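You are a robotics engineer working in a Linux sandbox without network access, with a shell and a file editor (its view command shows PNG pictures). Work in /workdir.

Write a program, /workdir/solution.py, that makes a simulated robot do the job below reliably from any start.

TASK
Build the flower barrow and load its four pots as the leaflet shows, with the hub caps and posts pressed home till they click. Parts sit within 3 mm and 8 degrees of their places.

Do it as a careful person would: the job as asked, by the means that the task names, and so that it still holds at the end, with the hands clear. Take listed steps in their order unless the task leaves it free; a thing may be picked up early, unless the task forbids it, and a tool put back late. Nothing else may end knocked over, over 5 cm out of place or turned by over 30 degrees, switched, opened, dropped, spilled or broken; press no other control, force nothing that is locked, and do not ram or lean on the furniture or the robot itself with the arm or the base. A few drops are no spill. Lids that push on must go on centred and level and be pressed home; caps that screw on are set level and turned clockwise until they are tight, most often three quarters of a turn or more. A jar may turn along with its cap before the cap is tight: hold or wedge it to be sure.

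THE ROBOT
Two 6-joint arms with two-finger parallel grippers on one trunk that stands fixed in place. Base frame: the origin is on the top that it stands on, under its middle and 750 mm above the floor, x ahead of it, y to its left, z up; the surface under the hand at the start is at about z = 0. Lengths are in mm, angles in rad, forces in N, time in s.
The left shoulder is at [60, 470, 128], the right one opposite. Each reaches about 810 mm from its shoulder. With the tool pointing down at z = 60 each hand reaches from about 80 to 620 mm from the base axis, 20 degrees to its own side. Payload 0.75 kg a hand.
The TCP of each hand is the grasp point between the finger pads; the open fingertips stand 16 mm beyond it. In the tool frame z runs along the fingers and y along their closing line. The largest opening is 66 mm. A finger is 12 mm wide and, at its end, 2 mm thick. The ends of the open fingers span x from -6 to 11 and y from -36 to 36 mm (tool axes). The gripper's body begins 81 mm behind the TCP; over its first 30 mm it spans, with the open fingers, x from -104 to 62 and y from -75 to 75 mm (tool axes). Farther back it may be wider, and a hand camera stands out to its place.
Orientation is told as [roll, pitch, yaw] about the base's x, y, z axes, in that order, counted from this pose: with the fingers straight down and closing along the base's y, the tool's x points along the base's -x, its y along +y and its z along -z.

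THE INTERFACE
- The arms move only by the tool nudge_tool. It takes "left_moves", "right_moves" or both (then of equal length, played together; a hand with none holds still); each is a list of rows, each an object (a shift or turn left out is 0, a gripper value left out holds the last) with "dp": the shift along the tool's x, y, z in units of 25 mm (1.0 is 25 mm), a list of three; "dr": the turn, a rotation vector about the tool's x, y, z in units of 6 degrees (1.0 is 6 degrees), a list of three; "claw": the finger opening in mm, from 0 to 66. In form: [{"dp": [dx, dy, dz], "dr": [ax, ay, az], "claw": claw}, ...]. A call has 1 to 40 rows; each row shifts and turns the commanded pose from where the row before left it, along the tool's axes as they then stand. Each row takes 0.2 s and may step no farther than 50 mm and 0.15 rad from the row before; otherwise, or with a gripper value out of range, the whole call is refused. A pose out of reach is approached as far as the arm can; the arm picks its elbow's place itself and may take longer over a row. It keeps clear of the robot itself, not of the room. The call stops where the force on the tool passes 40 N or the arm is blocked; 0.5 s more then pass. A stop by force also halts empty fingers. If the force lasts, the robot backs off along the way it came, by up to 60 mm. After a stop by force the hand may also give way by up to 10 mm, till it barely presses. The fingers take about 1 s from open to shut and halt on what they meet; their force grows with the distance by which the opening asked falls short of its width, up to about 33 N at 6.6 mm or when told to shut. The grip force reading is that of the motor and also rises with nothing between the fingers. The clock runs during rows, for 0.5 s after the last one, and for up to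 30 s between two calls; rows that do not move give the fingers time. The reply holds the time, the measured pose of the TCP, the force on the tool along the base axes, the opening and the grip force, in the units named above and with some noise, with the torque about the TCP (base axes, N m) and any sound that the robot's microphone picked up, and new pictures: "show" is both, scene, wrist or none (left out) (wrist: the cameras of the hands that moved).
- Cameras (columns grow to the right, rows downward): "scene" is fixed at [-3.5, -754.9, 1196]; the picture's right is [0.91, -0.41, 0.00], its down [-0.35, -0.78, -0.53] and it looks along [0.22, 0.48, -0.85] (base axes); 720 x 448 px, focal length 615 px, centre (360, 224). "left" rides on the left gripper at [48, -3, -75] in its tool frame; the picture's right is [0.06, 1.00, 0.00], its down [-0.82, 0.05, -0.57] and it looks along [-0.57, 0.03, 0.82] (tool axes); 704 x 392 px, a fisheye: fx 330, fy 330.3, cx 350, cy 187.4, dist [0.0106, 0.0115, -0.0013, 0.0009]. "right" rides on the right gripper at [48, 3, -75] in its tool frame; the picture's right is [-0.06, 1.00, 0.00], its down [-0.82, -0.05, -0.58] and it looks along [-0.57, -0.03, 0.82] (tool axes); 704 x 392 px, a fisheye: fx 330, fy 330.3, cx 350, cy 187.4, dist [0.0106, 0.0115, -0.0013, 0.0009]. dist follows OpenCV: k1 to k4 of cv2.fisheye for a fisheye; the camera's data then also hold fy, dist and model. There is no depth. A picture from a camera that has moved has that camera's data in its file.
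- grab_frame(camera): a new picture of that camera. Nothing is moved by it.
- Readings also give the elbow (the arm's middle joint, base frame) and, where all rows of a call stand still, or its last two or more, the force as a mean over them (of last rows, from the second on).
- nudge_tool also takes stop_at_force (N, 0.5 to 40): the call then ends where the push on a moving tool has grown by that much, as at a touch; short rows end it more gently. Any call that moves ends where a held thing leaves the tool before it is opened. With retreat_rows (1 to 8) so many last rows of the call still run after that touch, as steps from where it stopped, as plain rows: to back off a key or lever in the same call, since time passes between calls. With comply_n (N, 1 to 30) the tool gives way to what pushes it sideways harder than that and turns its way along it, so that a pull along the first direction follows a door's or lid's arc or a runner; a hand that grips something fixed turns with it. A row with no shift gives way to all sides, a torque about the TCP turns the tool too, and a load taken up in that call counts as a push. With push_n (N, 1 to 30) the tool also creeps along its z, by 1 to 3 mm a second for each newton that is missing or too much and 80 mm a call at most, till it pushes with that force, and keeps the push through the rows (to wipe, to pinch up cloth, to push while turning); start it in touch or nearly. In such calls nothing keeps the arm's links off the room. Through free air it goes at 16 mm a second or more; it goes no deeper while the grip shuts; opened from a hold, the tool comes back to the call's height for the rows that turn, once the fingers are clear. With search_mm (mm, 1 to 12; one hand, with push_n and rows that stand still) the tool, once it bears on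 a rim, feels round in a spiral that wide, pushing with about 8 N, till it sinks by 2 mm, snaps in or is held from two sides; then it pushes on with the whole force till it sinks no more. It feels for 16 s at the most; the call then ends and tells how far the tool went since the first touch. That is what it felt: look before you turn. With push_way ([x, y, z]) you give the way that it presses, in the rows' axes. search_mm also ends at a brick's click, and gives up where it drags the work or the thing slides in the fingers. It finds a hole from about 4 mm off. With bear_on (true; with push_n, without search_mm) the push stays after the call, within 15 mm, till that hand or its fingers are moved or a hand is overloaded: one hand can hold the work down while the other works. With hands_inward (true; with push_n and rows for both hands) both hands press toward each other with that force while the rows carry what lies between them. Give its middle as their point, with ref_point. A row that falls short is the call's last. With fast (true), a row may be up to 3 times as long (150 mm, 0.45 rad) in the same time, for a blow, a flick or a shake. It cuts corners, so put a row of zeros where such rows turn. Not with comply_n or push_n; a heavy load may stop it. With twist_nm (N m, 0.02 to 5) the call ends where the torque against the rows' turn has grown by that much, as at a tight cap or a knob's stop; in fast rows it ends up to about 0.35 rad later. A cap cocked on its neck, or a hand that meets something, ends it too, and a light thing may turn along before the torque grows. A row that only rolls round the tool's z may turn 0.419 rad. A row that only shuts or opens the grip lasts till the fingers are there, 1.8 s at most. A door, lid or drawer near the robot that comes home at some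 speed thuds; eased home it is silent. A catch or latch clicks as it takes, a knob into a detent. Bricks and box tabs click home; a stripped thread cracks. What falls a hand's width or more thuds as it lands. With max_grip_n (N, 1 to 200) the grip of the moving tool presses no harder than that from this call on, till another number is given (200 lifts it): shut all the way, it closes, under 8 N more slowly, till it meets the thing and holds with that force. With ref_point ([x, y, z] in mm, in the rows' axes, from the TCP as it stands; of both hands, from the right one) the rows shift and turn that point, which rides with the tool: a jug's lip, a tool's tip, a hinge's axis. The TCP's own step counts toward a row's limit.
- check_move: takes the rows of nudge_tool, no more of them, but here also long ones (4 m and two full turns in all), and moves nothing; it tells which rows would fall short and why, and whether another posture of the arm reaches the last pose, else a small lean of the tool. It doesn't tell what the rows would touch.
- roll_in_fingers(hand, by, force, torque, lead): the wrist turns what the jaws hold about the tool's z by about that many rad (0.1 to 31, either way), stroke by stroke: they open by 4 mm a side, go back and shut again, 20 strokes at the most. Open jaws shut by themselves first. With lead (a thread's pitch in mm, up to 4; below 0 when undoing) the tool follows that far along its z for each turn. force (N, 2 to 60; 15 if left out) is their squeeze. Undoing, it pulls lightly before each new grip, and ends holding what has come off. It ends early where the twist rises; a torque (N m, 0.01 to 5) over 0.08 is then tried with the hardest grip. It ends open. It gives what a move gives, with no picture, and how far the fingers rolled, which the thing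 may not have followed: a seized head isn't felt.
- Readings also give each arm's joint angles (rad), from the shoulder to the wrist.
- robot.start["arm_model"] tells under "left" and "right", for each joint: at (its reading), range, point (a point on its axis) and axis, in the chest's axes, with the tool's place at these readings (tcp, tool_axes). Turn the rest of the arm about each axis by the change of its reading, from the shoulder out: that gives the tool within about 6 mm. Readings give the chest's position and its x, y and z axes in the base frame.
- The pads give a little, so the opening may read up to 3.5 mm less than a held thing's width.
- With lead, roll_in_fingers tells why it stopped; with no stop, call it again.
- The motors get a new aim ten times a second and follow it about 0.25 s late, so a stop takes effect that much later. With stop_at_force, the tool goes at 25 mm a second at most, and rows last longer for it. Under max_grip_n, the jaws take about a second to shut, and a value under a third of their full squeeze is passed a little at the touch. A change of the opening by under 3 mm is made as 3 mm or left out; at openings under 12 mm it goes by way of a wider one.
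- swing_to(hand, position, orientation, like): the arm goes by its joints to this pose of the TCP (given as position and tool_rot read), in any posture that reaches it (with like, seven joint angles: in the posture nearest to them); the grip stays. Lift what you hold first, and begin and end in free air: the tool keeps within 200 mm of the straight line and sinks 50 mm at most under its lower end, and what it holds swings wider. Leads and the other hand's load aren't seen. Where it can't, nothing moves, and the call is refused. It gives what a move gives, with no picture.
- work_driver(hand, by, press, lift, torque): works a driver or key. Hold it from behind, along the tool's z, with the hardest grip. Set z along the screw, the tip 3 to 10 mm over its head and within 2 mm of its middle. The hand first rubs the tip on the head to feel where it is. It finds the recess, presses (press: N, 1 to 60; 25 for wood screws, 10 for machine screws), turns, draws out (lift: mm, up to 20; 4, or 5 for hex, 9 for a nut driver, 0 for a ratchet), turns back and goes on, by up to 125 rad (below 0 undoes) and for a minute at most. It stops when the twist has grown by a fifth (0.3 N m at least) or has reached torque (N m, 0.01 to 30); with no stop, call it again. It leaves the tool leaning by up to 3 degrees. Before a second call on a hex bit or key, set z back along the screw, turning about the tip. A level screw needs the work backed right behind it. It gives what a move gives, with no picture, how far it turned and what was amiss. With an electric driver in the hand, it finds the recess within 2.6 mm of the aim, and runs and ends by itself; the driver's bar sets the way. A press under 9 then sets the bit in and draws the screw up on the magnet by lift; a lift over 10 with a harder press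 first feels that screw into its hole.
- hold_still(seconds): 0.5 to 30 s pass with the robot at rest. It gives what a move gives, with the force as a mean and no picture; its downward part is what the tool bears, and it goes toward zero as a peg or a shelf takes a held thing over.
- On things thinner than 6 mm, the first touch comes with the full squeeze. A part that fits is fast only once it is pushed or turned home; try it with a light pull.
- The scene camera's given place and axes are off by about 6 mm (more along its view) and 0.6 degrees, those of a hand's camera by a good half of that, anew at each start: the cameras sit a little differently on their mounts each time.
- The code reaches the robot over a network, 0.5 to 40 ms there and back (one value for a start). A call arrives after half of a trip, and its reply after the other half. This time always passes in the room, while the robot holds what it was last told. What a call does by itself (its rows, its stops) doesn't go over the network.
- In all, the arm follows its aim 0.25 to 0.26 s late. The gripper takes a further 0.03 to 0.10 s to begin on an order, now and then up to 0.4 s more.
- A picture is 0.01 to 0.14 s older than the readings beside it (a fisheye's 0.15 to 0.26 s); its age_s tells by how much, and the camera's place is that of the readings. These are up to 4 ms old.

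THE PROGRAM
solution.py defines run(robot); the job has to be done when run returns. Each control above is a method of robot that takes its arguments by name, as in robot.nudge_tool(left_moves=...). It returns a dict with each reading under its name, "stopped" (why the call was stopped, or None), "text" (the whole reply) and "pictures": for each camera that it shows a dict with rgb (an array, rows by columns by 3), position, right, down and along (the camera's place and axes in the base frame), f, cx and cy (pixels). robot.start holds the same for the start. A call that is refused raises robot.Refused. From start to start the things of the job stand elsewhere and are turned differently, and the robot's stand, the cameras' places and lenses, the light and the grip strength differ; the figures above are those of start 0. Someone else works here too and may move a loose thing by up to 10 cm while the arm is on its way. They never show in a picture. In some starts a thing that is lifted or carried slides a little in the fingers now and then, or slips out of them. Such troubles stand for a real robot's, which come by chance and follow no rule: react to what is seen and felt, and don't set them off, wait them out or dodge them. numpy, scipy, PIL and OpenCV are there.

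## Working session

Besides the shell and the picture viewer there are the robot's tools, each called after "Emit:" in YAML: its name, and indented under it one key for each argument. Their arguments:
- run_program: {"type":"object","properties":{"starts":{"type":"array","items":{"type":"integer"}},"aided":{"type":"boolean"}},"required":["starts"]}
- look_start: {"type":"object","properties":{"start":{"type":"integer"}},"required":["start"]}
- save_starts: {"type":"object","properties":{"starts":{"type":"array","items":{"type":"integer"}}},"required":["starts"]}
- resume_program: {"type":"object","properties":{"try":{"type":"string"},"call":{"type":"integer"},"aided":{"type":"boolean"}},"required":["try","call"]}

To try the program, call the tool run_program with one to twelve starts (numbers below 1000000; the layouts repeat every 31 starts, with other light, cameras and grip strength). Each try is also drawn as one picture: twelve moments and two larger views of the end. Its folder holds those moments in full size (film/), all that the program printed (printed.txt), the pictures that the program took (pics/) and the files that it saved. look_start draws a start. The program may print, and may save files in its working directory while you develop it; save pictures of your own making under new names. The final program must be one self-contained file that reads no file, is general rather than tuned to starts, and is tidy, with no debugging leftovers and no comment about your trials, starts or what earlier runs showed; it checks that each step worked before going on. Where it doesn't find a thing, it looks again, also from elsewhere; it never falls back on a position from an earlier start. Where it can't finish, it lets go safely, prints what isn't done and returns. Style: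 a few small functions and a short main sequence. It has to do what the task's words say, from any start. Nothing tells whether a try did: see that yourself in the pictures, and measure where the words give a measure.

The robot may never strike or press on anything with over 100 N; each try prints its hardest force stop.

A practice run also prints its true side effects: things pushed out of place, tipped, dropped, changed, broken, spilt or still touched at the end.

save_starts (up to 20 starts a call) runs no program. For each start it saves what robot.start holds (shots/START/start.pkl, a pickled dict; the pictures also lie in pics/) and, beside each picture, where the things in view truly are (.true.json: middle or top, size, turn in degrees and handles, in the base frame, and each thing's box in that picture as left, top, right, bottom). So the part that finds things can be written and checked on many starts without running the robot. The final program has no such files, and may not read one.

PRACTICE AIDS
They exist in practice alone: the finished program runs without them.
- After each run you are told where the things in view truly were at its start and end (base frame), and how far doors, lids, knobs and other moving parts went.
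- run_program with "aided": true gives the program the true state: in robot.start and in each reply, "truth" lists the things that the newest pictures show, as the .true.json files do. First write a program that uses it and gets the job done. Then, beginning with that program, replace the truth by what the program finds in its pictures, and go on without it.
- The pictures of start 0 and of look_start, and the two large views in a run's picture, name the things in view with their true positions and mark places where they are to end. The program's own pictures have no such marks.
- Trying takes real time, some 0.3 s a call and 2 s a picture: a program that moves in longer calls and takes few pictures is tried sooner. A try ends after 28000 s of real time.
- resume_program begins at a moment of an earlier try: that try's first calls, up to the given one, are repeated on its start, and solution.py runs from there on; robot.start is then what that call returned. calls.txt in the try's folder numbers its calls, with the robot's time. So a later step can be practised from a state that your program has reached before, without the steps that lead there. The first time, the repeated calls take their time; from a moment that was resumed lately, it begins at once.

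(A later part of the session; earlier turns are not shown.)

View /workdir/v/a.png

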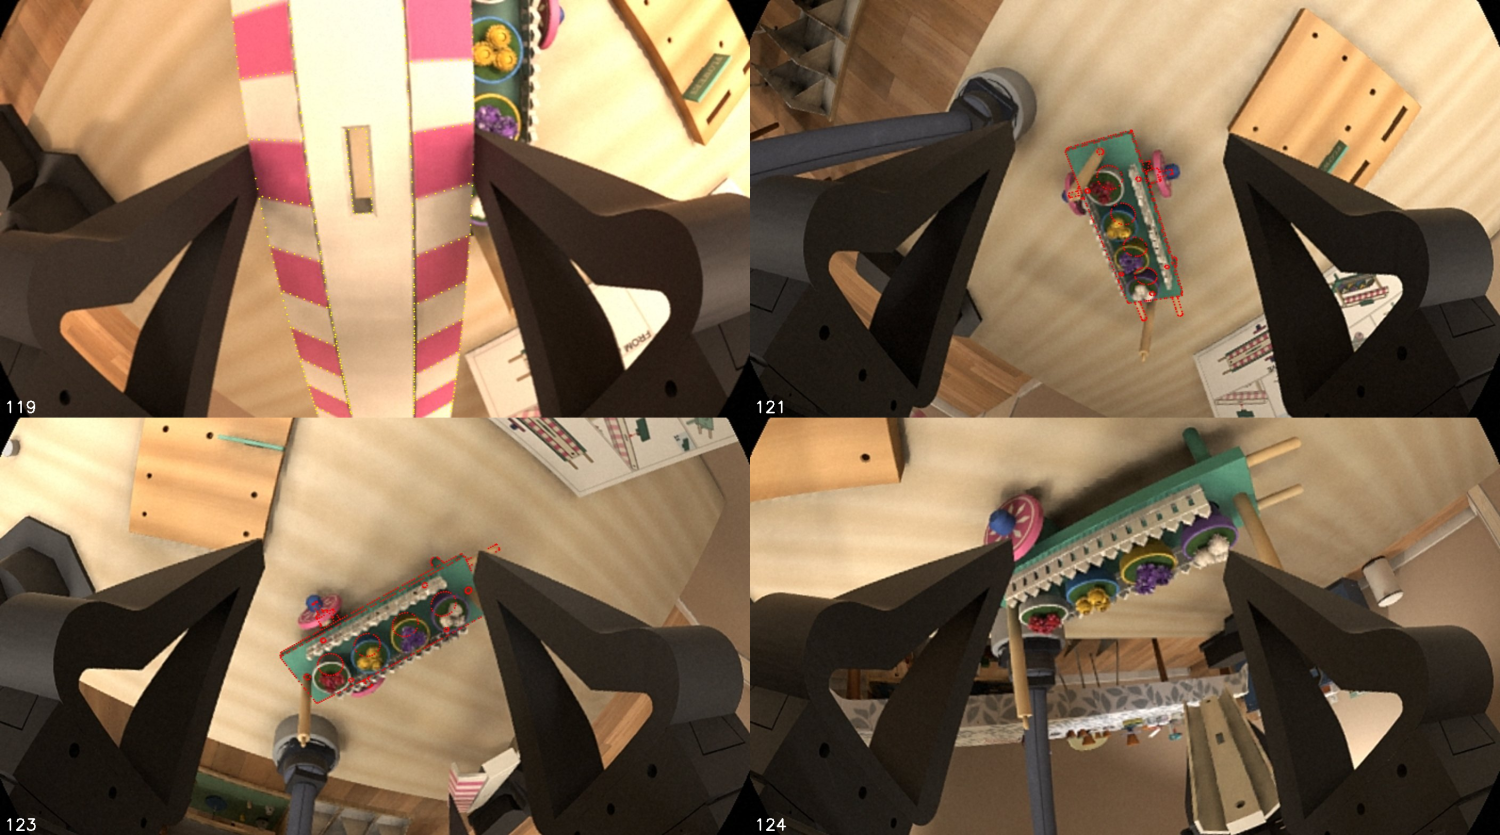

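```bash
cd /workdir; python dev/pecks.py 022 rail | cut -c1-190
```

```text
 1 380 r1 #84 q.71 d0.1 r0 t0/1 e[0.4 -0.4 1.5] >[-0.4 0.1 1.6][-0.4 0.6 2.7] #85 q.72 d0.0 r0 t0/1 e[0.6 -0.4 2.2] =[-0.3 0.1 1.6][-0.3 0.6 2.4] True
 1 386 r1 H P4 >[-0.3 0.1 1.6][-0.3 0.7 2.4] #86 q.70 d0.0 r0 t0/1 e[0.5 -0.2 2.1] =[-0.5 0.1 1.5][-0.4 0.7 2.5] P7 >[-0.5 0.3 1.5][-0.5 0.7 2.5] #87 q.70 d0.0 r0 t0/1 e[0.6 -0.2 2.1] =[-0.4
 1 429 r2 #99 q.61 d0.2 r0 t1/1 e[0.2 -0.3 1.4] >[-2.8 1.6 0.1][-2.8 1.4 1.9] #100 q.66 d0.0 r0 t1/0 e[-0.8 -0.5 1.2] =[-0.6 0.3 -0.1][-0.6 0.6 1.7] True
 1 439 r2 H P4 >[-1.5 1. -0.6][-1.4 1.3 1.7] #101 q.66 d0.0 r0 t2/0 e[0.2 -0.5 1. ] =[-0.8 0.2 -0.6][-0.7 0.7 1.7] P7 >[-0.8 0.2 -0.8][-0.8 0.7 1.8] #102 q.62 d0.0 r0 t2/0 e[0. -0.5 0.8] =[-
 13 383 r1 #83 q.66 d0.6 r2 t2/0 e[-0.4 0.4 0.7] >[-1.7 0.4 -0.1][-1.7 0.6 0.6] #84 q.64 d0.1 r0 t1/2 e[-1.5 0.9 0.7] =[-1.6 -0.1 0.2][-1.6 -0.5 0.3] True
 13 390 r1 H P4 >[-1.5 -0. 0.3][-1.5 -0.4 0.2] #85 q.64 d0.0 r0 t1/2 e[-1.6 1. 0.6] =[-1.6 -0.1 0.2][-1.6 -0.5 0.2] 
 13 412 r2 #90 q.74 d3.4 r4 t4/1 e[2.9 -1.1 3.2] >[0.2 1.5 0. ][0.2 1.4 1. ] #91 q.68 d2.6 r3 t4/2 e[4.1 -0.5 3.2] e[4.8 -1. 1.8] =[3.6 -0.6 -2.9][3.9 -0.1 6. ] False
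 13 423 r2 #92 q.70 d0.7 r1 t1/4 e[6.2 -1.6 1.5] >[0.1 -0.9 5.2][0.1 -0.8 5.4] >[0. -0.7 5.2][0. -2.3 5.3] >[-1. 0.3 5.2][-1. 0.4 5.4] #93 q.66 d2.2 r3 t3/2 e[6.7 -2.3 -1.3] =[-1.9 0.3 4. ][
 13 437 r2 #94 q.70 d1.1 r1 t1/4 e[7.1 -1.8 0.3] >[-1. 0.1 5.5][-1. 0.3 5.3] >[-1.2 1.5 5.8][-1.2 -0.9 5.9] >[-2.2 2.5 5.7][-2.2 2.7 5.8] #95 q.71 d2.7 r3 t3/2 e[5.7 -2.8 0.5] =[-3.3 1.7 5.3
 13 451 r2 #96 q.69 d0.5 r0 t0/3 e[6.6 -2.6 0.6] >[0.9 0.6 6.6][0.9 0.7 5.6] >[0.2 1.6 6.5][0.2 -0.1 5.9] >[-0.8 2.5 6.2][-0.8 2.2 5.8] #97 q.67 d3.3 r2 t2/2 e[6.4 -2. 1.1] =[-2.9 2.3 6.7][-
 13 483 r2 #103 q.57 d0.2 r0 t0/1 e[-0.4 -0.1 1.1] >[-2.1 1.8 1.3][-2.1 1.8 2.4] #104 q.57 d0.0 r0 t1/1 e[-0.5 -0.2 0.8] =[-1.1 0.2 0.9][-1.1 1.1 2.1] True
 13 491 r2 H P4 >[-1.8 1. -0.7][-1.8 2. 0.7] #105 q.58 d0.1 r0 t1/1 e[-0.4 -0.4 0.3] =[-1.1 -0. -0.9][-1.1 1.2 0.9] 
 15 462 r1 #106 q.64 d1.7 r2 t2/1 e[-16.1 0.2 1.2] >[-0.9 -0.1 10.3][-0.9 -0.4 11.3] >[-0.5 0.7 10.2][-0.4 -1.1 11.4] >[-0.5 0.9 10.1][-0.5 1.3 11. ] #107 q.65 d1.4 r2 t2/1 e[-16.6 0.7 1.7] 
 15 475 r1 #108 q.63 d1.0 r0 t0/2 e[-18.5 0.4 1.5] >[-0.7 -0.1 11.1][-0.7 -0.1 12.5] >[-0.2 0.3 11.1][-0.1 -1.5 12.6] >[-0.1 0.4 11. ][-0.1 -0.1 12.2] #109 q.66 d1.3 r1 t0/1 e[-19.4 -0.1 3.5
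 15 489 r1 #110 q.59 d0.7 r1 t1/1 e[-20.9 0.6 2.9] >[0.4 -0.6 10.4][0.4 -0.3 11.4] >[1.2 0.2 10.5][1.2 -0.7 11.3] >[1.1 0.2 10.5][1.1 0.5 11. ] #111 q.67 d1.0 r1 t0/1 e[-20.8 1. 3.2] =[2.2 0
 15 503 r1 #112 q.70 d6.1 r1 t1/1 e[-25.2 0.6 6.5] >[-0.5 -1.4 13.2][-0.4 -1.4 14.5] >[0.4 0.2 13.6][0.4 -0. 14.2] >[0.3 0.3 13.3][0.3 0.4 15. ] #113 q.68 d0.6 r1 t1/3 e[-25.4 0.2 6.2] =[-0.
 15 522 r1 #116 q.69 d0.3 r1 t1/4 e[-23.3 -0.8 4.7] >[-1.1 -0.9 12.2][-1. -0.8 13.8] >[-0.1 0.9 12.2][-0.1 -0.6 13.3] >[-0.1 0.8 12.2][-0.1 0.9 12.7] #117 q.70 d0.4 r0 t0/4 e[-22.6 -1.1 4.5]
 15 536 r1 #118 q.68 d0.4 r1 t1/4 e[-22.4 -0.6 4.2] >[-2.1 -0.1 11.8][-2.1 -0.3 13.1] >[-1. 0.7 12.1][-1. -0.1 13.4] >[-0.9 0.4 12.1][-0.9 0.5 12.9] #119 q.67 d0.2 r0 t0/4 e[-23. -0.2 4.9] =
 15 550 r1 #120 q.71 d0.2 r0 t0/4 e[-22.8 -0.3 4.5] >[-0.9 -0.7 11.9][-0.9 -0.5 12.6] >[0. 0.5 11.8][0. -0.1 12.4] >[-0.2 -0. 11.7][-0.2 0.4 12.3] #121 q.69 d0.1 r0 t0/4 e[-22.3 -0.3 4.5] =[
 15 564 r1 #122 q.69 d0.1 r0 t0/4 e[-23.2 0.3 4.6] >[-0.7 -1.1 11.8][-0.7 -1.1 12.9] >[-0.9 -0.6 12.1][-0.9 -1.7 13.3] >[-1.2 -2.2 12. ][-1.2 -2.3 13.8] #123 q.69 d0.4 r0 t1/4 e[-22.4 0.5 3.
 15 593 r1 #128 q.67 d0.7 r1 t1/4 e[-24.2 -0.5 5.6] >[-2.6 -0.6 12.9][-2.6 -0.4 14.5] >[-1.8 -0.1 13.3][-1.8 -0.4 14.5] >[-1.3 -1. 13. ][-1.3 -0.7 14.4] #129 q.67 d0.7 r1 t0/4 e[-22.7 -0.4 5
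 15 607 r1 #130 q.68 d0.6 r1 t0/4 e[-22. 0.3 5.7] >[-1.4 -3.5 12.4][-1.4 -3.6 13.8] >[-1.1 -1.3 12.8][-1.1 -1.9 14. ] >[-0.9 -1.3 12.7][-0.9 -1. 14. ] #131 q.68 d0.6 r1 t1/5 e[-22.7 0. 4.7] 
 15 621 r1 #132 q.72 d0.7 r1 t0/4 e[-22.2 -0.5 4.5] >[-0.2 -0.4 11.7][-0.2 -0.8 12.5] >[-0.4 -0. 11.9][-0.4 -1.2 12.7] >[-0.5 -0.3 11.8][-0.5 -0.7 12.6] #133 q.67 d0.6 r1 t1/3 e[-21.5 0.4 3.
 15 632 r1 #134 q.69 d0.2 r0 t0/3 e[-20.7 0.2 3.2] >[-0.7 0.3 11.3][-0.7 0.8 12.2] >[0.3 0.8 11.9][0.3 0.8 12.8] >[0.5 0.4 11.7][0.5 1.2 12.9] #135 q.70 d0.6 r1 t1/3 e[-21.7 0. 3. ] =[-0. 0.
 15 651 r1 #138 q.72 d0.8 r1 t1/2 e[-23.5 0.5 3.3] >[-0.6 -0.5 12. ][-0.6 -0. 12.9] >[0.3 1.2 12.4][0.3 -0.5 13.2] >[0.4 1.1 12.3][0.4 0.5 13.2] #139 q.69 d0.3 r0 t0/3 e[-23.1 0.2 3.8] =[-0.
 15 665 r1 #140 q.71 d0.5 r1 t1/3 e[-23.6 0.3 5.2] >[-0.8 -0.3 13. ][-0.7 0.6 14.1] >[0.5 0.5 12.9][0.5 0.3 14. ] >[0.2 -0. 13.2][0.3 0.4 14.3] #141 q.66 d0.9 r1 t1/4 e[-22.4 0.2 4.4] =[-1.3
 15 679 r1 #142 q.66 d0.4 r1 t0/3 e[-21.4 -0.3 3. ] >[0.5 -0.3 11.3][0.5 -0.2 12.3] >[1.4 1.4 11.4][1.4 0.4 12.4] >[1.4 1.2 11.4][1.4 1.5 12. ] #143 q.71 d0.4 r1 t1/4 e[-21.8 0.2 4.2] =[1.6 
 15 693 r1 #144 q.69 d0.2 r1 t1/4 e[-23.1 1. 3.9] >[-0.3 -1.8 12.4][-0.3 -1.8 13.5] >[-0.1 -0.2 12.6][-0.1 -1.2 13.5] >[-0. -0.2 12.4][-0. 0.3 13.9] #145 q.70 d0.2 r0 t0/4 e[-22.1 -0.3 4.5] 
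 15 732 r1 #152 q.69 d0.3 r1 t0/4 e[-22.5 0.2 3.2] >[-2. -1.1 12.9][-2. -1.2 14.4] >[-1.7 -0.8 13.1][-1.6 -1. 14.4] >[-1.7 -0.8 13.1][-1.7 -0.7 14.6] #153 q.67 d0.4 r0 t0/4 e[-22.2 0. 5.1] =
 15 746 r1 #154 q.68 d0.5 r1 t1/4 e[-22. -0.3 4.2] >[-2.4 -2.6 13. ][-2.4 -2.9 14.6] >[-1.9 -0.4 13.1][-1.9 -1. 14.7] >[-2. -0.6 13.1][-2. -0.3 14.7] #155 q.70 d0.6 r1 t1/5 e[-21.6 1.2 4. ] 
 15 760 r1 #156 q.73 d0.5 r1 t1/4 e[-21. 0.1 3.9] >[-1.9 -0.6 13.2][-1.9 0.1 14.7] >[-0.9 1.1 13.4][-0.8 -0.5 15. ] >[-1. 0.7 13.4][-1. 1.1 14.9] #157 q.68 d0.9 r1 t1/4 e[-21.7 -0.2 5.1] =[0
 15 774 r1 #158 q.68 d0.4 r0 t0/4 e[-23.3 0.1 3.4] >[-1.2 -0.3 12.4][-1.2 0.1 13.5] >[-1.1 0.1 12.5][-1.1 -0.9 13.5] >[-1.2 -0.1 12.5][-1.2 0.5 13.4] #159 q.69 d0.5 r1 t0/4 e[-23.5 0.9 5. ] 
 15 793 r1 #162 q.67 d0.2 r0 t0/4 e[-22.9 1.5 5.2] e[-23.2 1.4 5.1] >[-1.8 -0.8 13.8][-1.8 -0.2 14.9] >[-1.3 0. 14. ][-1.3 -1.1 15. ] >[-1.1 -0.1 14.1][-1.1 0.6 15.1] #163 q.66 d0.7 r1 t1/4 
 15 807 r1 #164 q.72 d0.1 r0 t0/4 e[-21.9 1.3 4.5] >[-1.6 -1.1 13.7][-1.6 -0.9 15.4] >[-0.8 0.4 13.9][-0.7 -0.9 15. ] >[-0.7 0.2 13.9][-0.7 0.5 15.2] #165 q.67 d0.7 r1 t2/5 e[-22.5 0.3 4.8] 
 15 821 r1 #166 q.70 d0.4 r0 t1/3 e[-22.1 -0.1 4.2] >[-1.3 -0.4 12. ][-1.3 -0.3 13. ] >[-1.1 -0.1 12.4][-1.1 -0.8 12.7] >[-1. -0.4 12.4][-1. 1. 12.7] #167 q.65 d0.0 r0 t1/5 e[-21.5 1.1 5. ] 
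 15 835 r1 #168 q.68 d0.2 r0 t1/5 e[-21.5 0.7 4.7] >[-1.4 -0.7 12.7][-1.4 -0.6 13.7] >[-1.5 -0.2 12.9][-1.5 -1.1 13.9] >[-1.7 -0.3 12.7][-1.7 -0. 14.2] #169 q.65 d0.2 r0 t1/5 e[-21.7 0.4 4.5
 15 916 r2 #184 q.66 d1.0 r1 t1/1 e[-11.2 1.3 6.3] >[-1.3 -1.2 12.2][-1.3 -0.2 13.5] >[-1.4 -0.9 10.7][-1.4 -2. 11.7] >[-1.3 -1.3 10.5][-1.3 -1.1 11.5] #185 q.62 d2.5 r1 t2/2 e[-11.5 1.6 5.7
 15 930 r2 #186 q.69 d2.7 r1 t1/2 e[-13.6 1.8 6.4] >[-0.3 0.6 9.4][-0.3 0.8 10.3] >[1.7 1.1 9.5][1.7 -0.1 10. ] >[2.4 1.8 9.3][2.4 2.2 9.2] #187 q.64 d1.8 r2 t2/1 e[-14.7 2.5 -0.1] =[2.7 0. 
 15 944 r2 #188 q.69 d0.6 r1 t1/2 e[-13.7 1.7 -1.2] >[0.1 0.4 8.6][0.1 0.2 9.1] >[0.2 0.3 8.6][0.2 -1.6 9.4] >[0.2 -0.1 8.5][0.2 -0.4 9. ] #189 q.70 d0.4 r1 t0/1 e[-12.9 1. -0.3] =[-0.1 -0.4
 15 958 r2 #190 q.70 d0.2 r0 t0/1 e[-13.2 1.4 -0.7] >[0.5 -0.6 8.6][0.5 -0.5 9.3] >[0.6 -0.5 8.7][0.6 -2.2 9.2] >[0.7 -0.7 8.7][0.7 -0.7 9.3] #191 q.72 d0.5 r1 t0/1 e[-13.4 1.6 -0.9] =[1.3 -
 15 974 r2 #194 q.69 d0.1 r0 t0/2 e[-13.8 1.1 0. ] >[-0.7 -0.8 9. ][-0.7 -0.9 9.4] >[-0.5 -0.6 9. ][-0.5 -2.6 9.7] >[-0.4 -0.8 9. ][-0.4 -0.7 9.4] #195 q.70 d0.2 r0 t0/1 e[-14. 1.3 -0.5] =[-
 15 988 r2 #196 q.67 d0.4 r0 t0/2 e[-14.1 2. -0.6] >[-0.1 -0.1 9.6][-0.1 0. 9.9] >[0.5 0.8 9.6][0.5 -0.9 10.4] >[0.5 0.5 9.5][0.5 -0.6 10.5] #197 q.68 d0.5 r1 t0/2 e[-14.6 0.9 -0.3] =[0.6 0.
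 15 1000 r2 #198 q.66 d0.3 r0 t0/2 e[-14.6 2. -0.9] >[0.9 -0.6 10. ][0.9 -0.9 10.5] >[1.2 -0.2 10.1][1.3 -2.5 10.5] >[1. -0.6 10.1][1. -1.3 10.7] #199 q.66 d0.3 r1 t1/2 e[-14.2 1.7 -0.8] =[1
 15 1010 r2 #200 q.67 d0.4 r1 t1/2 e[-14.8 2.2 -0.8] >[0.5 -0.1 10. ][0.5 -0.2 10.6] >[0.8 0.2 10.1][0.8 -1.6 10.7] >[0.7 -0.2 10.1][0.7 -0.4 10.7] #201 q.65 d0.1 r0 t1/3 e[-15.2 1. -0.3] =[
 15 1041 r2 #206 q.69 d0.5 r1 t0/3 e[14.9 -1.9 -0.9] >[-0.9 -1. 9.8][-0.9 -0.6 10.6] >[-1.2 0.2 10.3][-1.2 -1.2 10.6] >[-0.4 -0.5 10.3][-0.4 -0.4 10.9] #207 q.70 d0.3 r0 t0/3 e[14.8 -1.9 -0.
 15 1053 r2 #208 q.69 d0.1 r0 t0/3 e[14.7 -2. -0.2] >[0.2 -0.2 9.7][0.2 0.1 10.4] >[0.2 1.7 10.1][0.2 0. 10.4] >[0.7 0.2 9.7][0.7 0.5 10.8] #209 q.71 d0.7 r0 t1/2 e[14.3 -2.3 -0.2] =[1.5 0.3
 15 1063 r2 #210 q.71 d0.2 r0 t0/3 e[13.8 -2.5 -0.4] >[1.6 0. 9.8][1.6 -0.1 10.2] >[0.4 1.1 10.1][0.5 -0.8 10.2] >[1. -0.2 9.7][1. -0.3 10.4] #211 q.70 d0.3 r0 t1/2 e[14.1 -2.5 -0.8] =[0.7 -
 15 1074 r2 #212 q.68 d0.3 r0 t1/3 e[13.9 -2.7 -1. ] >[-2.3 -0.1 9.9][-2.3 -0.1 10.6] >[-2.4 0.8 10.3][-2.4 -0.4 10.6] >[-1.9 -0.3 9.9][-1.9 -0.2 10.8] #213 q.68 d0.3 r0 t1/2 e[14.6 -2.4 -0.
 15 1092 r2 #216 q.66 d0.3 r0 t1/4 e[14.9 -1.5 -0.3] >[-0.4 -0. 10.8][-0.4 0.3 11.2] >[-1. 0.6 11.4][-1. -0.4 11.4] >[-0.9 -0.2 10.6][-0.9 -0.1 11.6] #217 q.68 d0.5 r0 t1/3 e[16. -1.9 -0.1] 
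 15 1106 r2 #218 q.71 d0.2 r0 t0/4 e[16.7 -2.5 -1.1] >[0.4 -0.7 10.6][0.4 -0.4 11.2] >[-0.4 0.1 11. ][-0.4 -1. 11.4] >[-0.2 -0.6 10.3][-0.2 -0.7 11.6] #219 q.68 d0.1 r0 t1/3 e[15.9 -1.6 0.1]
 15 1117 r2 #220 q.69 d0.1 r0 t0/4 e[16.4 -1.4 -0.5] >[0.6 -0.1 10.2][0.6 0.2 11.2] >[-0.2 0.5 11.1][-0.2 -0.6 11. ] >[0.7 -0.2 10.6][0.7 -0. 11.4] #221 q.69 d0.2 r0 t1/3 e[16.1 -2.4 0.4] =[
 15 1131 r2 #222 q.67 d0.1 r0 t1/3 e[15.8 -1.6 -0.3] >[-1.7 -0.4 10.3][-1.7 -0.1 11.3] >[-3.7 -0.6 11. ][-3.7 -1.8 11.3] >[-3.6 -2.1 9.8][-3.6 -1.2 11.3] #223 q.67 d0.2 r0 t1/3 e[16.5 -2. 0.
 15 1161 r2 #229 q.62 d0.3 r0 t0/2 e[-14.4 1.9 0.4] >[0.2 -0.7 10.2][0.2 -0.7 10.4] >[0.2 -0.3 10.3][0.3 -2.2 10.7] >[0.2 -0.5 10.3][0.2 -1.2 10.5] #230 q.65 d0.6 r0 t1/2 e[-14.8 1.6 0.4] =[
 15 1173 r2 #231 q.66 d0.1 r0 t0/1 e[-13.4 2.3 0. ] >[-1.2 -0.1 9.8][-1.2 0.4 10.4] >[-1.1 -0.1 9.8][-1.1 -1.5 10.7] >[-1.1 -0.5 9.8][-1.1 -0.1 10.9] #232 q.60 d0.6 r0 t0/2 e[-14.9 2. 0.5] =
 15 1184 r2 #233 q.67 d0.6 r1 t0/2 e[-15.3 2.3 1. ] >[0.4 0.6 10.3][0.4 0.5 10.8] >[0.5 0.3 10.4][0.5 -1. 10.9] >[0.6 -0.1 10.4][0.6 -0. 10.7] #234 q.62 d0.1 r0 t1/2 e[-14.5 1.8 1.1] =[0.5 -
 15 1195 r2 #235 q.67 d0.2 r0 t0/2 e[-15.1 1.7 0.7] >[1.5 -0. 10.1][1.5 0. 10.9] >[1.9 0.6 10.2][2. -1.2 11. ] >[2. 0.5 10.2][2. -0.2 10.7] #236 q.71 d6.3 r1 t1/1 e[-10. 1.5 -2.3] =[-2.8 -0.
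 15 1213 r2 #239 q.69 d0.2 r0 t0/1 e[-8.5 1.1 -3. ] >[1.5 1.5 6.3][1.5 2.8 6.2] >[0.5 0.1 6.4][0.5 -0.9 6.5] >[1.5 0.2 6.6][1.5 0.8 5.9] #240 q.68 d0.1 r0 t0/1 e[-9.6 1.1 -2.7] e[-9.5 1.1 -2
 15 1224 r2 #241 q.65 d0.3 r0 t0/1 e[-9.1 1.6 -2.2] >[0.8 0.1 6.5][0.8 0.5 6.1] >[1.1 0.5 6.5][1.1 -1.2 5.9] >[1. 0.5 6.5][1. 0.8 5.9] #242 q.70 d0.2 r0 t1/1 e[-9.3 1. -2.3] =[1.3 0. 6.6][1.
 15 1235 r2 #243 q.67 d0.4 r0 t0/1 e[-10. 1.6 -2.6] >[-0.6 1.5 6.8][-0.6 2.3 7.1] >[-0.3 0.7 6.8][-0.3 -1.4 6.5] >[0.3 1.3 6.8][0.3 1.6 6.8] #244 q.67 d0.1 r0 t0/1 e[-9.4 1.4 -1.9] =[-0.9 1.
 15 1248 r2 #245 q.67 d0.1 r0 t0/1 e[-9.2 1.4 -2.8] >[-0.2 0.4 6.7][-0.2 0.8 6.7] >[-0.4 0.1 6.9][-0.4 -1.7 7.2] >[0.2 -0. 6.9][0.2 -0. 6.6] #246 q.68 d0.5 r1 t0/1 e[-9.3 0.9 -1.9] =[0.3 0.1
 15 1292 r2 #257 q.67 d0.5 r1 t1/1 e[-9.9 1.1 -1.9] >[-0.4 -0.1 6.8][-0.4 -0.4 7.5] >[0.3 0.5 6.9][0.3 -1.1 7.1] >[0.2 0.3 6.9][0.2 0.3 6.7] #258 q.70 d0.4 r0 t0/1 e[-10.4 1.5 -2.2] =[0.6 0.
 15 1304 r2 #259 q.68 d0.1 r0 t0/1 e[-10.5 1.6 -1.9] e[-16.1 2. -1.7] >[0.8 -0.7 7. ][0.8 -0.6 7.2] >[1.4 0.2 6.8][1.4 -1.2 6.2] >[1.2 -0.1 6.7][1.2 0.1 6.6] #260 q.69 d0.0 r0 t1/1 e[-16.2 2
 15 1316 r2 #261 q.68 d0.4 r1 t1/1 e[-17.5 2.1 -2.3] >[0.6 1.6 6.9][0.6 1.7 6.9] >[0.8 1.3 7. ][0.8 -0.5 7.1] >[1. 1.1 7. ][1. 0.7 6.8] #262 q.67 d0.2 r0 t0/1 e[-16.2 1.9 -2.1] =[-0.5 0.9 6.
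 15 1327 r2 #263 q.65 d0.1 r0 t1/1 e[-17.8 2.7 -2.5] e[-18.4 2.7 -2.4] >[-0.7 0.4 6.7][-0.7 0.2 7.2] >[-0.9 -0.1 6.8][-0.9 -3.1 6.7] >[-1. 0.4 7. ][-1. 0. 7.1] #264 q.73 d0.3 r1 t1/1 e[-16.4
 15 1343 r2 #267 q.68 d0.2 r0 t0/1 e[-15.9 2.4 -2.3] >[-0.2 0.1 6.5][-0.2 0.2 6.9] >[0.9 1.1 6.8][0.9 -0.6 6.6] >[1. 0.9 6.8][1. 1. 6.6] #268 q.70 d0.3 r0 t1/1 e[-15.1 2.1 -2.2] e[-14.9 2.1 
 15 1354 r2 #269 q.66 d0.1 r0 t0/1 e[-16.6 1.8 -1.7] e[-17.1 1.8 -1.6] >[0.2 -0. 6.7][0.2 0.2 6.9] >[0.6 0.4 6.8][0.6 -1.3 6.9] >[0.6 0.3 6.8][0.6 0.2 6.6] #270 q.66 d0.5 r0 t0/0 e[-15.8 2.4
 15 1366 r2 #271 q.65 d0.2 r0 t0/1 e[-13.5 1.7 -2.3] >[-1.8 0.1 6.7][-1.8 0.4 7.1] >[-1. 0.8 7. ][-1. -1.3 6.9] >[-0.6 1.3 7. ][-0.6 1.5 7.1] #272 q.67 d0.0 r0 t1/1 e[-14.6 1.7 -2.3] e[-14.5
 15 1379 r2 #273 q.65 d0.0 r0 t1/1 e[-12.1 1.3 -1.7] >[1.3 -0.9 7.2][1.3 -0.5 7.5] >[2.1 -0.6 7. ][2.1 -1.5 7. ] >[2.4 -0.2 7.1][2.4 -0.2 7.2] #274 q.68 d0.3 r0 t0/1 e[-10.8 1.1 -1.9] =[1. -
 17 409 r1 #86 q.65 d0.2 r1 t1/1 e[-0.1 0.9 0.8] >[-1. 0.9 0.8][-1. 1. 1.6] #87 q.71 d0.0 r0 t1/1 e[-0.4 -0.1 1.2] =[-0.8 0.7 0.5][-0.8 0.9 1.3] True
 17 417 r1 H P4 >[-0.9 0.7 0.5][-0.9 0.8 1.3] #88 q.67 d0.0 r0 t1/1 e[-0.5 0.1 1.2] =[-1. 0.8 0.5][-1. 0.8 1.2] 
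 17 441 r2 #93 q.60 d0.2 r0 t0/1 e[-8.6 5.9 1.3] >[1.4 -0.2 9.6][1.4 0.3 8.9] >[-0.4 2.2 9.5][-0.4 0.8 8.9] >[-0.4 1.6 9.7][-0.4 1. 8.8] #94 q.56 d0.0 r0 t0/2 e[-8.5 6.1 1.9] =[0. 0.7 9.9][0
 17 453 r2 #95 q.57 d0.0 r0 t0/1 e[-8.6 5.9 1.7] >[0.2 -0.5 9.7][0.2 -0.3 9.5] >[-0.1 0.1 9.3][-0.1 -0.7 9.5] >[0. -0.5 9.7][0. -0.2 9.3] #96 q.57 d0.0 r0 t0/1 e[-8.2 5.7 1.8] =[0.1 -0.8 9.8
 17 465 r2 #97 q.59 d0.0 r0 t0/1 e[-8.4 6.6 1.1] >[0.7 0.3 9.6][0.7 -0.1 9.3] >[-1.2 2.1 9.3][-1.2 0.6 9.3] >[-0.6 0.6 9.1][-0.6 0.4 9.1] #98 q.57 d0.0 r0 t0/1 e[-8.2 5.7 1.5] =[-0.4 0.1 9.2
 17 475 r2 #99 q.60 d0.0 r0 t0/1 e[-8.4 5.3 1.3] >[-0.9 0.2 9.6][-0.9 0. 9.3] >[-1.5 0.7 9. ][-1.5 0. 9.3] >[-1.1 -0.4 9.5][-1.1 0. 9.2] #100 q.56 d0.0 r0 t0/1 e[-8.4 6. 1.6] =[-1.5 -0.6 9.4
 17 493 r2 #103 q.62 d0.3 r0 t0/2 e[0. 0.2 1.3] >[-3. 2.5 1.5][-3. 2.4 3.1] #104 q.66 d0.1 r0 t1/1 e[-0.3 1.1 1.3] =[-0.8 0.5 1.3][-0.8 1.2 2.8] True
 17 502 r2 H P4 >[-0.8 0.4 -1.2][-0.8 1.1 0.6] #105 q.67 d0.0 r0 t1/1 e[-0.6 1.2 0.1] =[-1.2 0.5 -1.1][-1.2 1.2 0.7] 
 18 374 r1 #84 q.68 d0.3 r1 t0/3 e[1.5 -1.2 2.7] >[0.1 0.2 10. ][0.1 0.5 10.8] >[-0.1 0.3 9.9][-0.1 0.2 10.7] >[-0. 0.5 10.1][-0. 1. 10.6] #85 q.66 d0.1 r0 t1/3 e[1.9 -1.6 2.4] =[-0.3 0.2 10
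 18 385 r1 #86 q.66 d0.1 r0 t1/3 e[1.7 -1.6 2.8] >[-0.6 -1.7 2.2][-0.6 -2.1 1.9] #87 q.67 d0.1 r0 t0/3 e[2.5 -1.1 2.5] =[-2.1 0.7 2.4][-2.1 1.1 2.1] True
 18 392 r1 H P4 >[-1.9 0.4 2.4][-1.9 0.9 2.1] #88 q.69 d0.0 r0 t0/3 e[1.4 -1. 2.4] =[-1.9 0.7 2.4][-1.9 1. 1.9] P7 >[-1.9 0.7 2.4][-1.9 1. 1.9] #89 q.69 d0.0 r0 t0/3 e[1.4 -1. 2.5] =[-1.9 0.
 18 438 r2 #102 q.66 d0.2 r0 t0/3 e[0.6 0.2 3. ] >[1. -1.9 0.9][1.1 -1.9 -0.1] #103 q.65 d0.4 r1 t0/0 e[-0.4 0.2 0.7] =[0.7 -0.4 0.9][0.7 -0.3 -0.1] True
 18 447 r2 H P4 >[0.7 -0.4 0.9][0.7 -0.3 -0.1] #104 q.65 d0.0 r0 t0/0 e[-0.4 0.2 0.7] =[0.8 -0.4 0.9][0.8 -0.3 -0.2] 
 2 412 r1 #91 q.56 d0.5 r2 t2/1 e[-0.1 0. 1. ] >[0.6 -2. 1.2][0.6 -1.9 0.4] #92 q.58 d0.4 r1 t1/0 e[1.4 0.2 1.3] =[-0.7 -1.3 1.4][-0.7 -1.1 0.5] True
 2 419 r1 H P4 >[-0.6 -1.3 1.5][-0.6 -1. 0.6] #93 q.54 d0.0 r0 t1/0 e[1.6 0.1 1.3] =[-0.8 -1.3 1.6][-0.8 -1. 0.5] P7 >[-0.8 -1.3 1.5][-0.8 -1. 0.4] #94 q.56 d0.0 r0 t1/0 e[1.7 0.1 1.3] =[-1.
 2 479 r2 #111 q.59 d0.1 r1 t1/1 e[-11. 2.4 -0.2] >[-1.5 0.2 7.8][-1.5 -0.2 7.9] >[-1.2 -0.3 7.9][-1.2 -2.6 7.9] >[-0.9 -0. 7.7][-0.9 0.6 7.8] #112 q.52 d0.1 r0 t1/2 e[-11.1 2.6 -0.2] =[-0.9
 2 490 r2 #113 q.61 d0.1 r0 t1/1 e[-11. 2. -0.3] >[0.9 -0.5 7.5][0.9 -0.8 7.3] >[1.4 -1. 7.3][1.4 -3.4 7.1] >[2.2 -0.6 7.4][2.2 -0.6 7. ] #114 q.65 d0.1 r0 t0/1 e[-10.7 2.1 -0.7] =[2.3 -0.7 
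 2 504 r2 #115 q.61 d0.1 r0 t0/2 e[-10.3 2.6 -1.4] >[-0. 0.3 6.7][-0. -0.2 6.4] >[0.1 0.4 6.6][0.1 -1.7 6.8] >[0.8 0.2 6.9][0.8 0.6 6.9] #116 q.62 d0.1 r0 t0/1 e[-10.7 2.7 -1.1] =[1. 0.2 6.7
 2 516 r2 #117 q.58 d0.1 r0 t0/1 e[-10.8 1.8 -2.2] >[0.5 1.3 6.2][0.5 1.4 6. ] >[0.3 1.3 6.2][0.4 -0.6 6. ] >[0.5 1.3 6.3][0.5 1.7 5.6] #118 q.58 d0.1 r0 t1/1 e[-9.2 2.4 -2.2] =[-0.5 1.4 6. 
 2 549 r2 #125 q.69 d0.6 r1 t1/1 e[0.5 -0.3 0.2] >[0.1 -0.1 1.4][0.1 -0.9 1.1] #126 q.66 d0.0 r0 t0/2 e[1.2 0.1 0.3] =[-0.7 -0.4 1.3][-0.7 0.1 0.8] True
 2 559 r2 H P4 >[-0.6 -0.7 1.3][-0.6 0.1 0.8] #127 q.68 d0.1 r0 t1/2 e[1.2 0. 0.3] =[-0.8 -0.3 1.3][-0.8 -0. 0.7] 
 2 595 r2 #137 q.65 d0.5 r2 t2/2 e[1.3 -0.6 1.5] >[-0.4 0.3 7.8][-0.3 -0.1 8.4] >[-0.3 1.5 1.7][-0.3 0.7 1.5] #138 q.70 d0.1 r1 t1/1 e[1.2 -0.7 0.8] =[-0.8 1.3 1.8][-0.8 1.1 1.4] True
 2 603 r2 H P4 >[-1. 1. 1.5][-1. 0.8 1.1] #139 q.68 d0.0 r0 t1/1 e[2.2 -0.5 1.5] =[-1.9 0.9 1.6][-1.9 0.5 0.8] P7 >[-1.9 0.5 1.3][-1.9 0.1 0.5] #140 q.68 d0.0 r0 t1/1 e[2. -0.3 1.3] =[-1.7 0
 20 434 r1 #94 q.69 d0.1 r1 t1/1 e[-0.1 0. 1.8] >[0.5 -1.9 1.9][0.5 -2.1 1.3] #95 q.62 d0.0 r0 t0/1 e[1.6 0.4 2. ] =[-0.8 -0.9 2.1][-0.8 -0.8 1.1] True
 20 442 r1 H P4 >[-0.9 -0.9 2. ][-0.9 -0.8 1. ] #96 q.62 d0.0 r0 t0/1 e[0.9 0.5 1.9] =[-1.2 -1. 2.1][-1.2 -0.8 0.9] P7 >[-1.2 -0.9 2. ][-1.2 -0.7 0.8] #97 q.62 d0.0 r0 t0/1 e[0.8 0.3 1.9] =[
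 20 499 r2 #113 q.69 d0.1 r0 t0/1 e[0.8 -0.1 0.8] >[0.2 -2.3 0.7][0.2 -2.5 0.3] #114 q.71 d0.6 r1 t0/1 e[0.9 -0.2 0.7] =[-1.3 -0.3 0.7][-1.3 -0.6 0.2] True
 20 506 r2 H P4 >[-0.5 -2.5 0.7][-0.5 -2.2 -0.2] #115 q.71 d0.3 r0 t1/0 e[2.5 0.4 0.6] =[-2.1 -0.4 0.9][-2.1 -0.4 -0.4] 
 22 457 r1 #98 q.71 d0.0 r1 t1/1 e[-1.2 -0.2 0. ] >[-2. 1.4 0.1][-2. 1.6 0.7] #99 q.65 d0.0 r0 t1/0 e[-1. -0.1 0.8] =[-1.5 0.3 0.1][-1.5 0.6 0.6] True
 22 463 r1 H P4 >[-1.5 0.4 0.1][-1.5 0.7 0.6] #100 q.63 d0.0 r0 t1/0 e[-1.1 0. 0.7] =[-1.5 0.5 0.1][-1.5 0.6 0.5] 
 22 502 r2 #111 q.61 d0.0 r1 t1/1 e[-0.2 -1. 0.8] >[-0.3 1.9 -0.1][-0.3 1.9 0.7] #112 q.62 d0.2 r0 t0/0 e[-0.2 0. 0.1] =[-0.1 1. -0.4][-0.1 0.3 0.1] True
 22 509 r2 H P4 >[-0.2 1.4 -0.6][-0.2 0.9 -0. ] #113 q.55 d0.1 r0 t0/0 e[-0.2 0. -0.2] =[-0.2 0.9 -0.6][-0.2 0.1 -0.2] 
 23 465 r1 #96 q.67 d0.1 r1 t1/1 e[1.2 -1.5 1.3] >[-1.2 1.8 0.5][-1.2 2. 1.2] #97 q.70 d0.0 r0 t1/2 e[0.1 -0.6 0.7] =[-0.2 -0.4 0. ][-0.2 -0.5 0.7] True
 23 472 r1 H P4 >[-0.5 -0.2 0. ][-0.5 -0.2 0.7] #98 q.68 d0.0 r0 t1/2 e[0.3 -0.6 0.8] =[-0.3 -0.4 -0.1][-0.3 -0.4 0.7] 
 23 517 r2 #111 q.67 d0.2 r2 t2/0 e[-0.1 -0.2 0.2] >[-3. 2.5 -1.1][-3. 2.6 0.7] #112 q.66 d0.1 r0 t1/2 e[0.4 0.7 0. ] =[-1. 0.8 -1.1][-1. -0.1 0.8] True
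 23 525 r2 H P4 >[-1.1 0.8 -1.1][-1. 0. 0.8] #113 q.68 d0.1 r0 t1/2 e[0.6 0.9 0.1] =[-0.9 1. -1.1][-0.9 -0.1 1. ] 
 5 443 r1 #93 q.67 d0.0 r1 t1/1 e[0.7 0.3 1.2] >[-0.3 -2.8 1.6][-0.3 -2.8 1.8] #94 q.71 d0.1 r0 t1/2 e[2. -2. 0.4] e[-6.2 -0.1 2.1] =[-7.8 0.1 3.3][-7.8 -0. 2.2] False
 5 451 r1 #95 q.69 d0.0 r0 t1/1 e[-6.5 0.6 2.3] >[0.4 0.4 10.3][0.4 0.6 9.5] >[0.1 1.5 10. ][0.1 0.2 9.5] >[0.1 0.4 9.6][0.1 0.5 9.4] #96 q.70 d0.0 r0 t2/0 e[-7. 0.4 1.7] =[-0.8 0.1 9.8][-0.
 5 465 r1 #97 q.69 d0.0 r0 t1/1 e[-6.4 -0.2 1.4] >[-1.5 0.5 9.6][-1.5 0.4 9.4] >[-1.6 0.1 9.7][-1.6 -1.2 9.7] >[-1.5 -0.6 9.5][-1.5 -0.7 9.6] #98 q.71 d0.1 r0 t2/0 e[-7. 0.2 1.4] =[-1.8 -0.7
 5 477 r1 #99 q.68 d0.1 r0 t1/1 e[-7.2 -0.4 1.7] >[-0.3 -0.1 9.6][-0.3 0.2 9.5] >[-0.4 0.5 9.9][-0.4 -0.4 9.6] >[-0.5 -1.1 9.7][-0.5 -0.3 9.6] #100 q.72 d0.0 r0 t2/0 e[-6.4 -1.1 1.4] e[1. -0
 5 493 r1 #103 q.70 d0.2 r0 t1/1 e[0.6 -0.8 2.3] >[-0.9 -1.3 2. ][-0.9 -1.6 2.6] #104 q.73 d0.2 r0 t0/0 e[-0.2 -0.9 2.2] =[-0.8 -0.3 2.1][-0.8 -0.2 2.5] True
 5 501 r1 H P4 >[-0.9 -1. 1.9][-0.9 -0.7 2.5] #105 q.71 d0.0 r0 t0/0 e[-0.2 0.2 2. ] =[-0.7 -0.3 1.9][-0.7 -0.3 2.4] P7 >[-0.8 -0.4 1.9][-0.8 -0.3 2.4] #106 q.75 d0.0 r0 t0/1 e[-0.1 -0.6 2. 
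 5 543 r1 H P4 >[-0.5 -2.6 -0.8][-0.4 -3. 3.1] #118 q.72 d1.4 r1 t1/0 e[-0.2 -1.3 2.4] =[-0.8 0.2 1.2][-0.8 0. 3.3] P7 >[-0.8 0.2 1.2][-0.8 0. 3.3] #119 q.72 d0.2 r0 t2/0 e[-0.5 -0.3 2.6] =[
 5 572 r2 #126 q.59 d0.2 r0 t0/1 e[-0.3 -0.7 -3.2] >[-0.8 -0.6 4.3][-0.8 -1.3 4.5] >[-0.7 -0.2 4.3][-0.7 -1.4 4.5] >[-0.7 -1.5 0.5][-0.7 -2.1 0.9] #127 q.64 d0.2 r0 t1/2 e[0. -0.3 -3.4] =[0.
 5 582 r2 H P4 >[0.5 0. -4.1][0.5 0. -3.5] #128 q.62 d0.1 r0 t0/2 e[0.3 0.1 -3.6] =[0.6 0.3 -4. ][0.6 0.3 -3.6] 
 5 624 r2 #140 q.62 d0.3 r0 t0/2 e[-2.2 -0.3 2.3] >[-0.5 -0.9 2.3][-0.5 -0.4 2.1] #141 q.63 d0.1 r0 t0/1 e[-3.1 0.1 2.6] =[-1.9 -0.4 2.4][-1.9 0.6 2.1] True
 5 633 r2 H P4 >[-2.2 -1.7 2.7][-2.2 -1.1 2.4] #142 q.63 d0.2 r0 t1/2 e[-3.9 -0.6 3.1] =[-2.8 0. 3. ][-2.8 0.8 2.4] P7 >[-2.7 0. 3. ][-2.7 0.8 2.4] #143 q.64 d0.0 r0 t1/2 e[-4.3 -0.6 3.3] =[
 7 361 r1 #85 q.67 d0.1 r0 t0/1 e[-0.3 -0.9 0.7] >[-0.2 1.7 0.7][-0.2 2.1 1. ] #86 q.67 d0.0 r0 t1/1 e[-0.2 -0.3 1.2] =[-0.2 -0.1 0.8][-0.2 0.3 0.9] True
 7 369 r1 H P4 >[-0.2 -0.1 0.8][-0.2 0.3 0.9] #87 q.68 d0.0 r0 t1/1 e[-0.3 -0.4 1.2] =[-0.4 -0.1 0.8][-0.4 0.4 0.8] 
 7 402 r2 #95 q.66 d0.4 r0 t0/0 e[6.1 2.2 -0.1] >[0.3 -0.4 8.3][0.3 -0.5 8.2] >[-0. -0.1 8.1][-0. -1.4 8.4] >[-0. 0.5 7.8][-0. 0.4 7.9] #96 q.61 d0.2 r0 t0/0 e[6.6 1.5 0.3] =[0.2 1.2 7.9][0.
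 7 413 r2 #97 q.65 d0.2 r0 t0/0 e[6.5 2.3 -0.1] >[-0.8 -0.6 7.8][-0.8 -0.2 8.3] >[-0.9 -0.3 7.9][-0.9 -1.3 8.4] >[-0.8 0.4 7.9][-0.8 0.6 8.4] #98 q.62 d0.1 r0 t0/0 e[7.8 2.4 0.2] =[-0.8 0.7 
 7 424 r2 #99 q.69 d0.1 r0 t0/0 e[7.5 2. 0. ] >[-0.3 1.1 8. ][-0.3 1. 8.2] >[-0.4 0.7 8.2][-0.4 -0.5 8.4] >[-0.4 0.8 8.3][-0.4 0.7 8.4] #100 q.63 d0.1 r0 t1/0 e[7.3 2.4 0.5] =[-0.3 1. 7.9][-
 7 435 r2 #101 q.63 d0.1 r0 t0/0 e[7.7 2.2 0.3] >[1.4 -0. 8.2][1.4 -0. 8.2] >[1.3 -0. 8.1][1.3 -0.3 8.2] >[1.3 0.7 8.1][1.3 1.3 8.2] #102 q.68 d0.0 r0 t0/0 e[7.7 1.2 0.6] =[1.4 -0.4 8.1][1.4
 7 452 r2 #105 q.65 d0.1 r1 t0/2 e[5.3 1.5 2.3] >[0.5 -1.2 12. ][0.5 -1.1 11.8] >[0.5 -0.6 11.9][0.5 -1.8 11.6] >[0.6 -1. 11.6][0.6 -1.2 11.6] #106 q.61 d0.0 r0 t1/0 e[6.7 1.6 4.5] =[0.7 -0.
 7 466 r2 #107 q.60 d0.1 r0 t0/1 e[6.8 1.7 4.2] >[-0.1 0.1 11.8][-0.1 -0.1 11.7] >[-0. -0.3 11.9][-0. -1.9 11.7] >[0.1 -0.6 11.5][0.1 -0.8 11.6] #108 q.59 d0.1 r1 t1/1 e[6.7 0.6 4.3] =[-0.3 
 7 477 r2 #109 q.66 d0.1 r0 t1/1 e[6.5 0.7 4.3] >[0.6 -0.1 11.5][0.6 -0. 11.6] >[0.6 0.6 11.6][0.6 -0.5 11.6] >[0.6 -0.1 11.3][0.6 0.2 11.6] #110 q.67 d0.0 r0 t1/1 e[6.6 1.5 4.3] =[0.7 0.1 1
 7 489 r2 #111 q.66 d0.0 r0 t1/1 e[6. 1. 4.5] >[-2. -0.4 11.4][-2. -0.2 11.5] >[-2.1 -0.2 11.2][-2.1 -0.9 11.4] >[-1.9 -0.1 10.9][-1.9 0.2 11.4] #112 q.72 d0.1 r0 t1/1 e[6.2 1.4 3.9] =[-2. -
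 7 528 r2 #120 q.64 d0.0 r0 t0/1 e[2.1 -0.2 0.1] >[0.4 2. -0.3][0.4 1.7 -0.1] #121 q.66 d0.1 r0 t0/0 e[2.3 0. -0.1] =[1.1 0.5 -0.4][1.1 0.4 -0.2] True
 7 535 r2 H P4 >[1.1 0.9 -0.4][1.1 0.8 -0.2] #122 q.67 d0.1 r0 t0/0 e[1.4 1.1 -0.3] =[1.2 0.6 -0.7][1.2 0.3 -0.2] 
 9 386 r1 #87 q.67 d0.2 r0 t0/1 e[-0.4 0.7 1.6] >[-1.5 0.8 1.1][-1.5 0.8 1.6] #88 q.69 d0.0 r0 t1/1 e[-0.2 0.3 1.6] =[-1.2 0.8 1.1][-1.2 0.8 1.4] True
 9 393 r1 H P4 >[-1.5 1. 1.1][-1.4 1.1 1.6] #89 q.63 d0.0 r0 t1/1 e[-0.3 0.3 1.6] =[-1.4 0.7 1.1][-1.4 0.8 1.4] 
 9 443 r2 #102 q.61 d0.1 r0 t0/2 e[2.9 0.6 1. ] >[-0.3 0.6 3.5][-0.3 0.5 4.2] #103 q.55 d0.1 r0 t0/3 e[1.7 -0.3 -1.8] =[-0.7 -0.9 2.6][-0.7 0.7 3.2] True
 9 453 r2 H P4 >[-2.7 1.6 -0.3][-2.6 2.3 1.8] #104 q.68 d0.1 r0 t1/2 e[-1. -1.2 -1. ] =[-1.3 -0.9 -0.4][-1.2 1.2 1.8] P7 >[-1.2 -0.6 -1. ][-1.2 1.2 1.4] #105 q.67 d0.1 r0 t1/1 e[-0.2 0. -1.8
```

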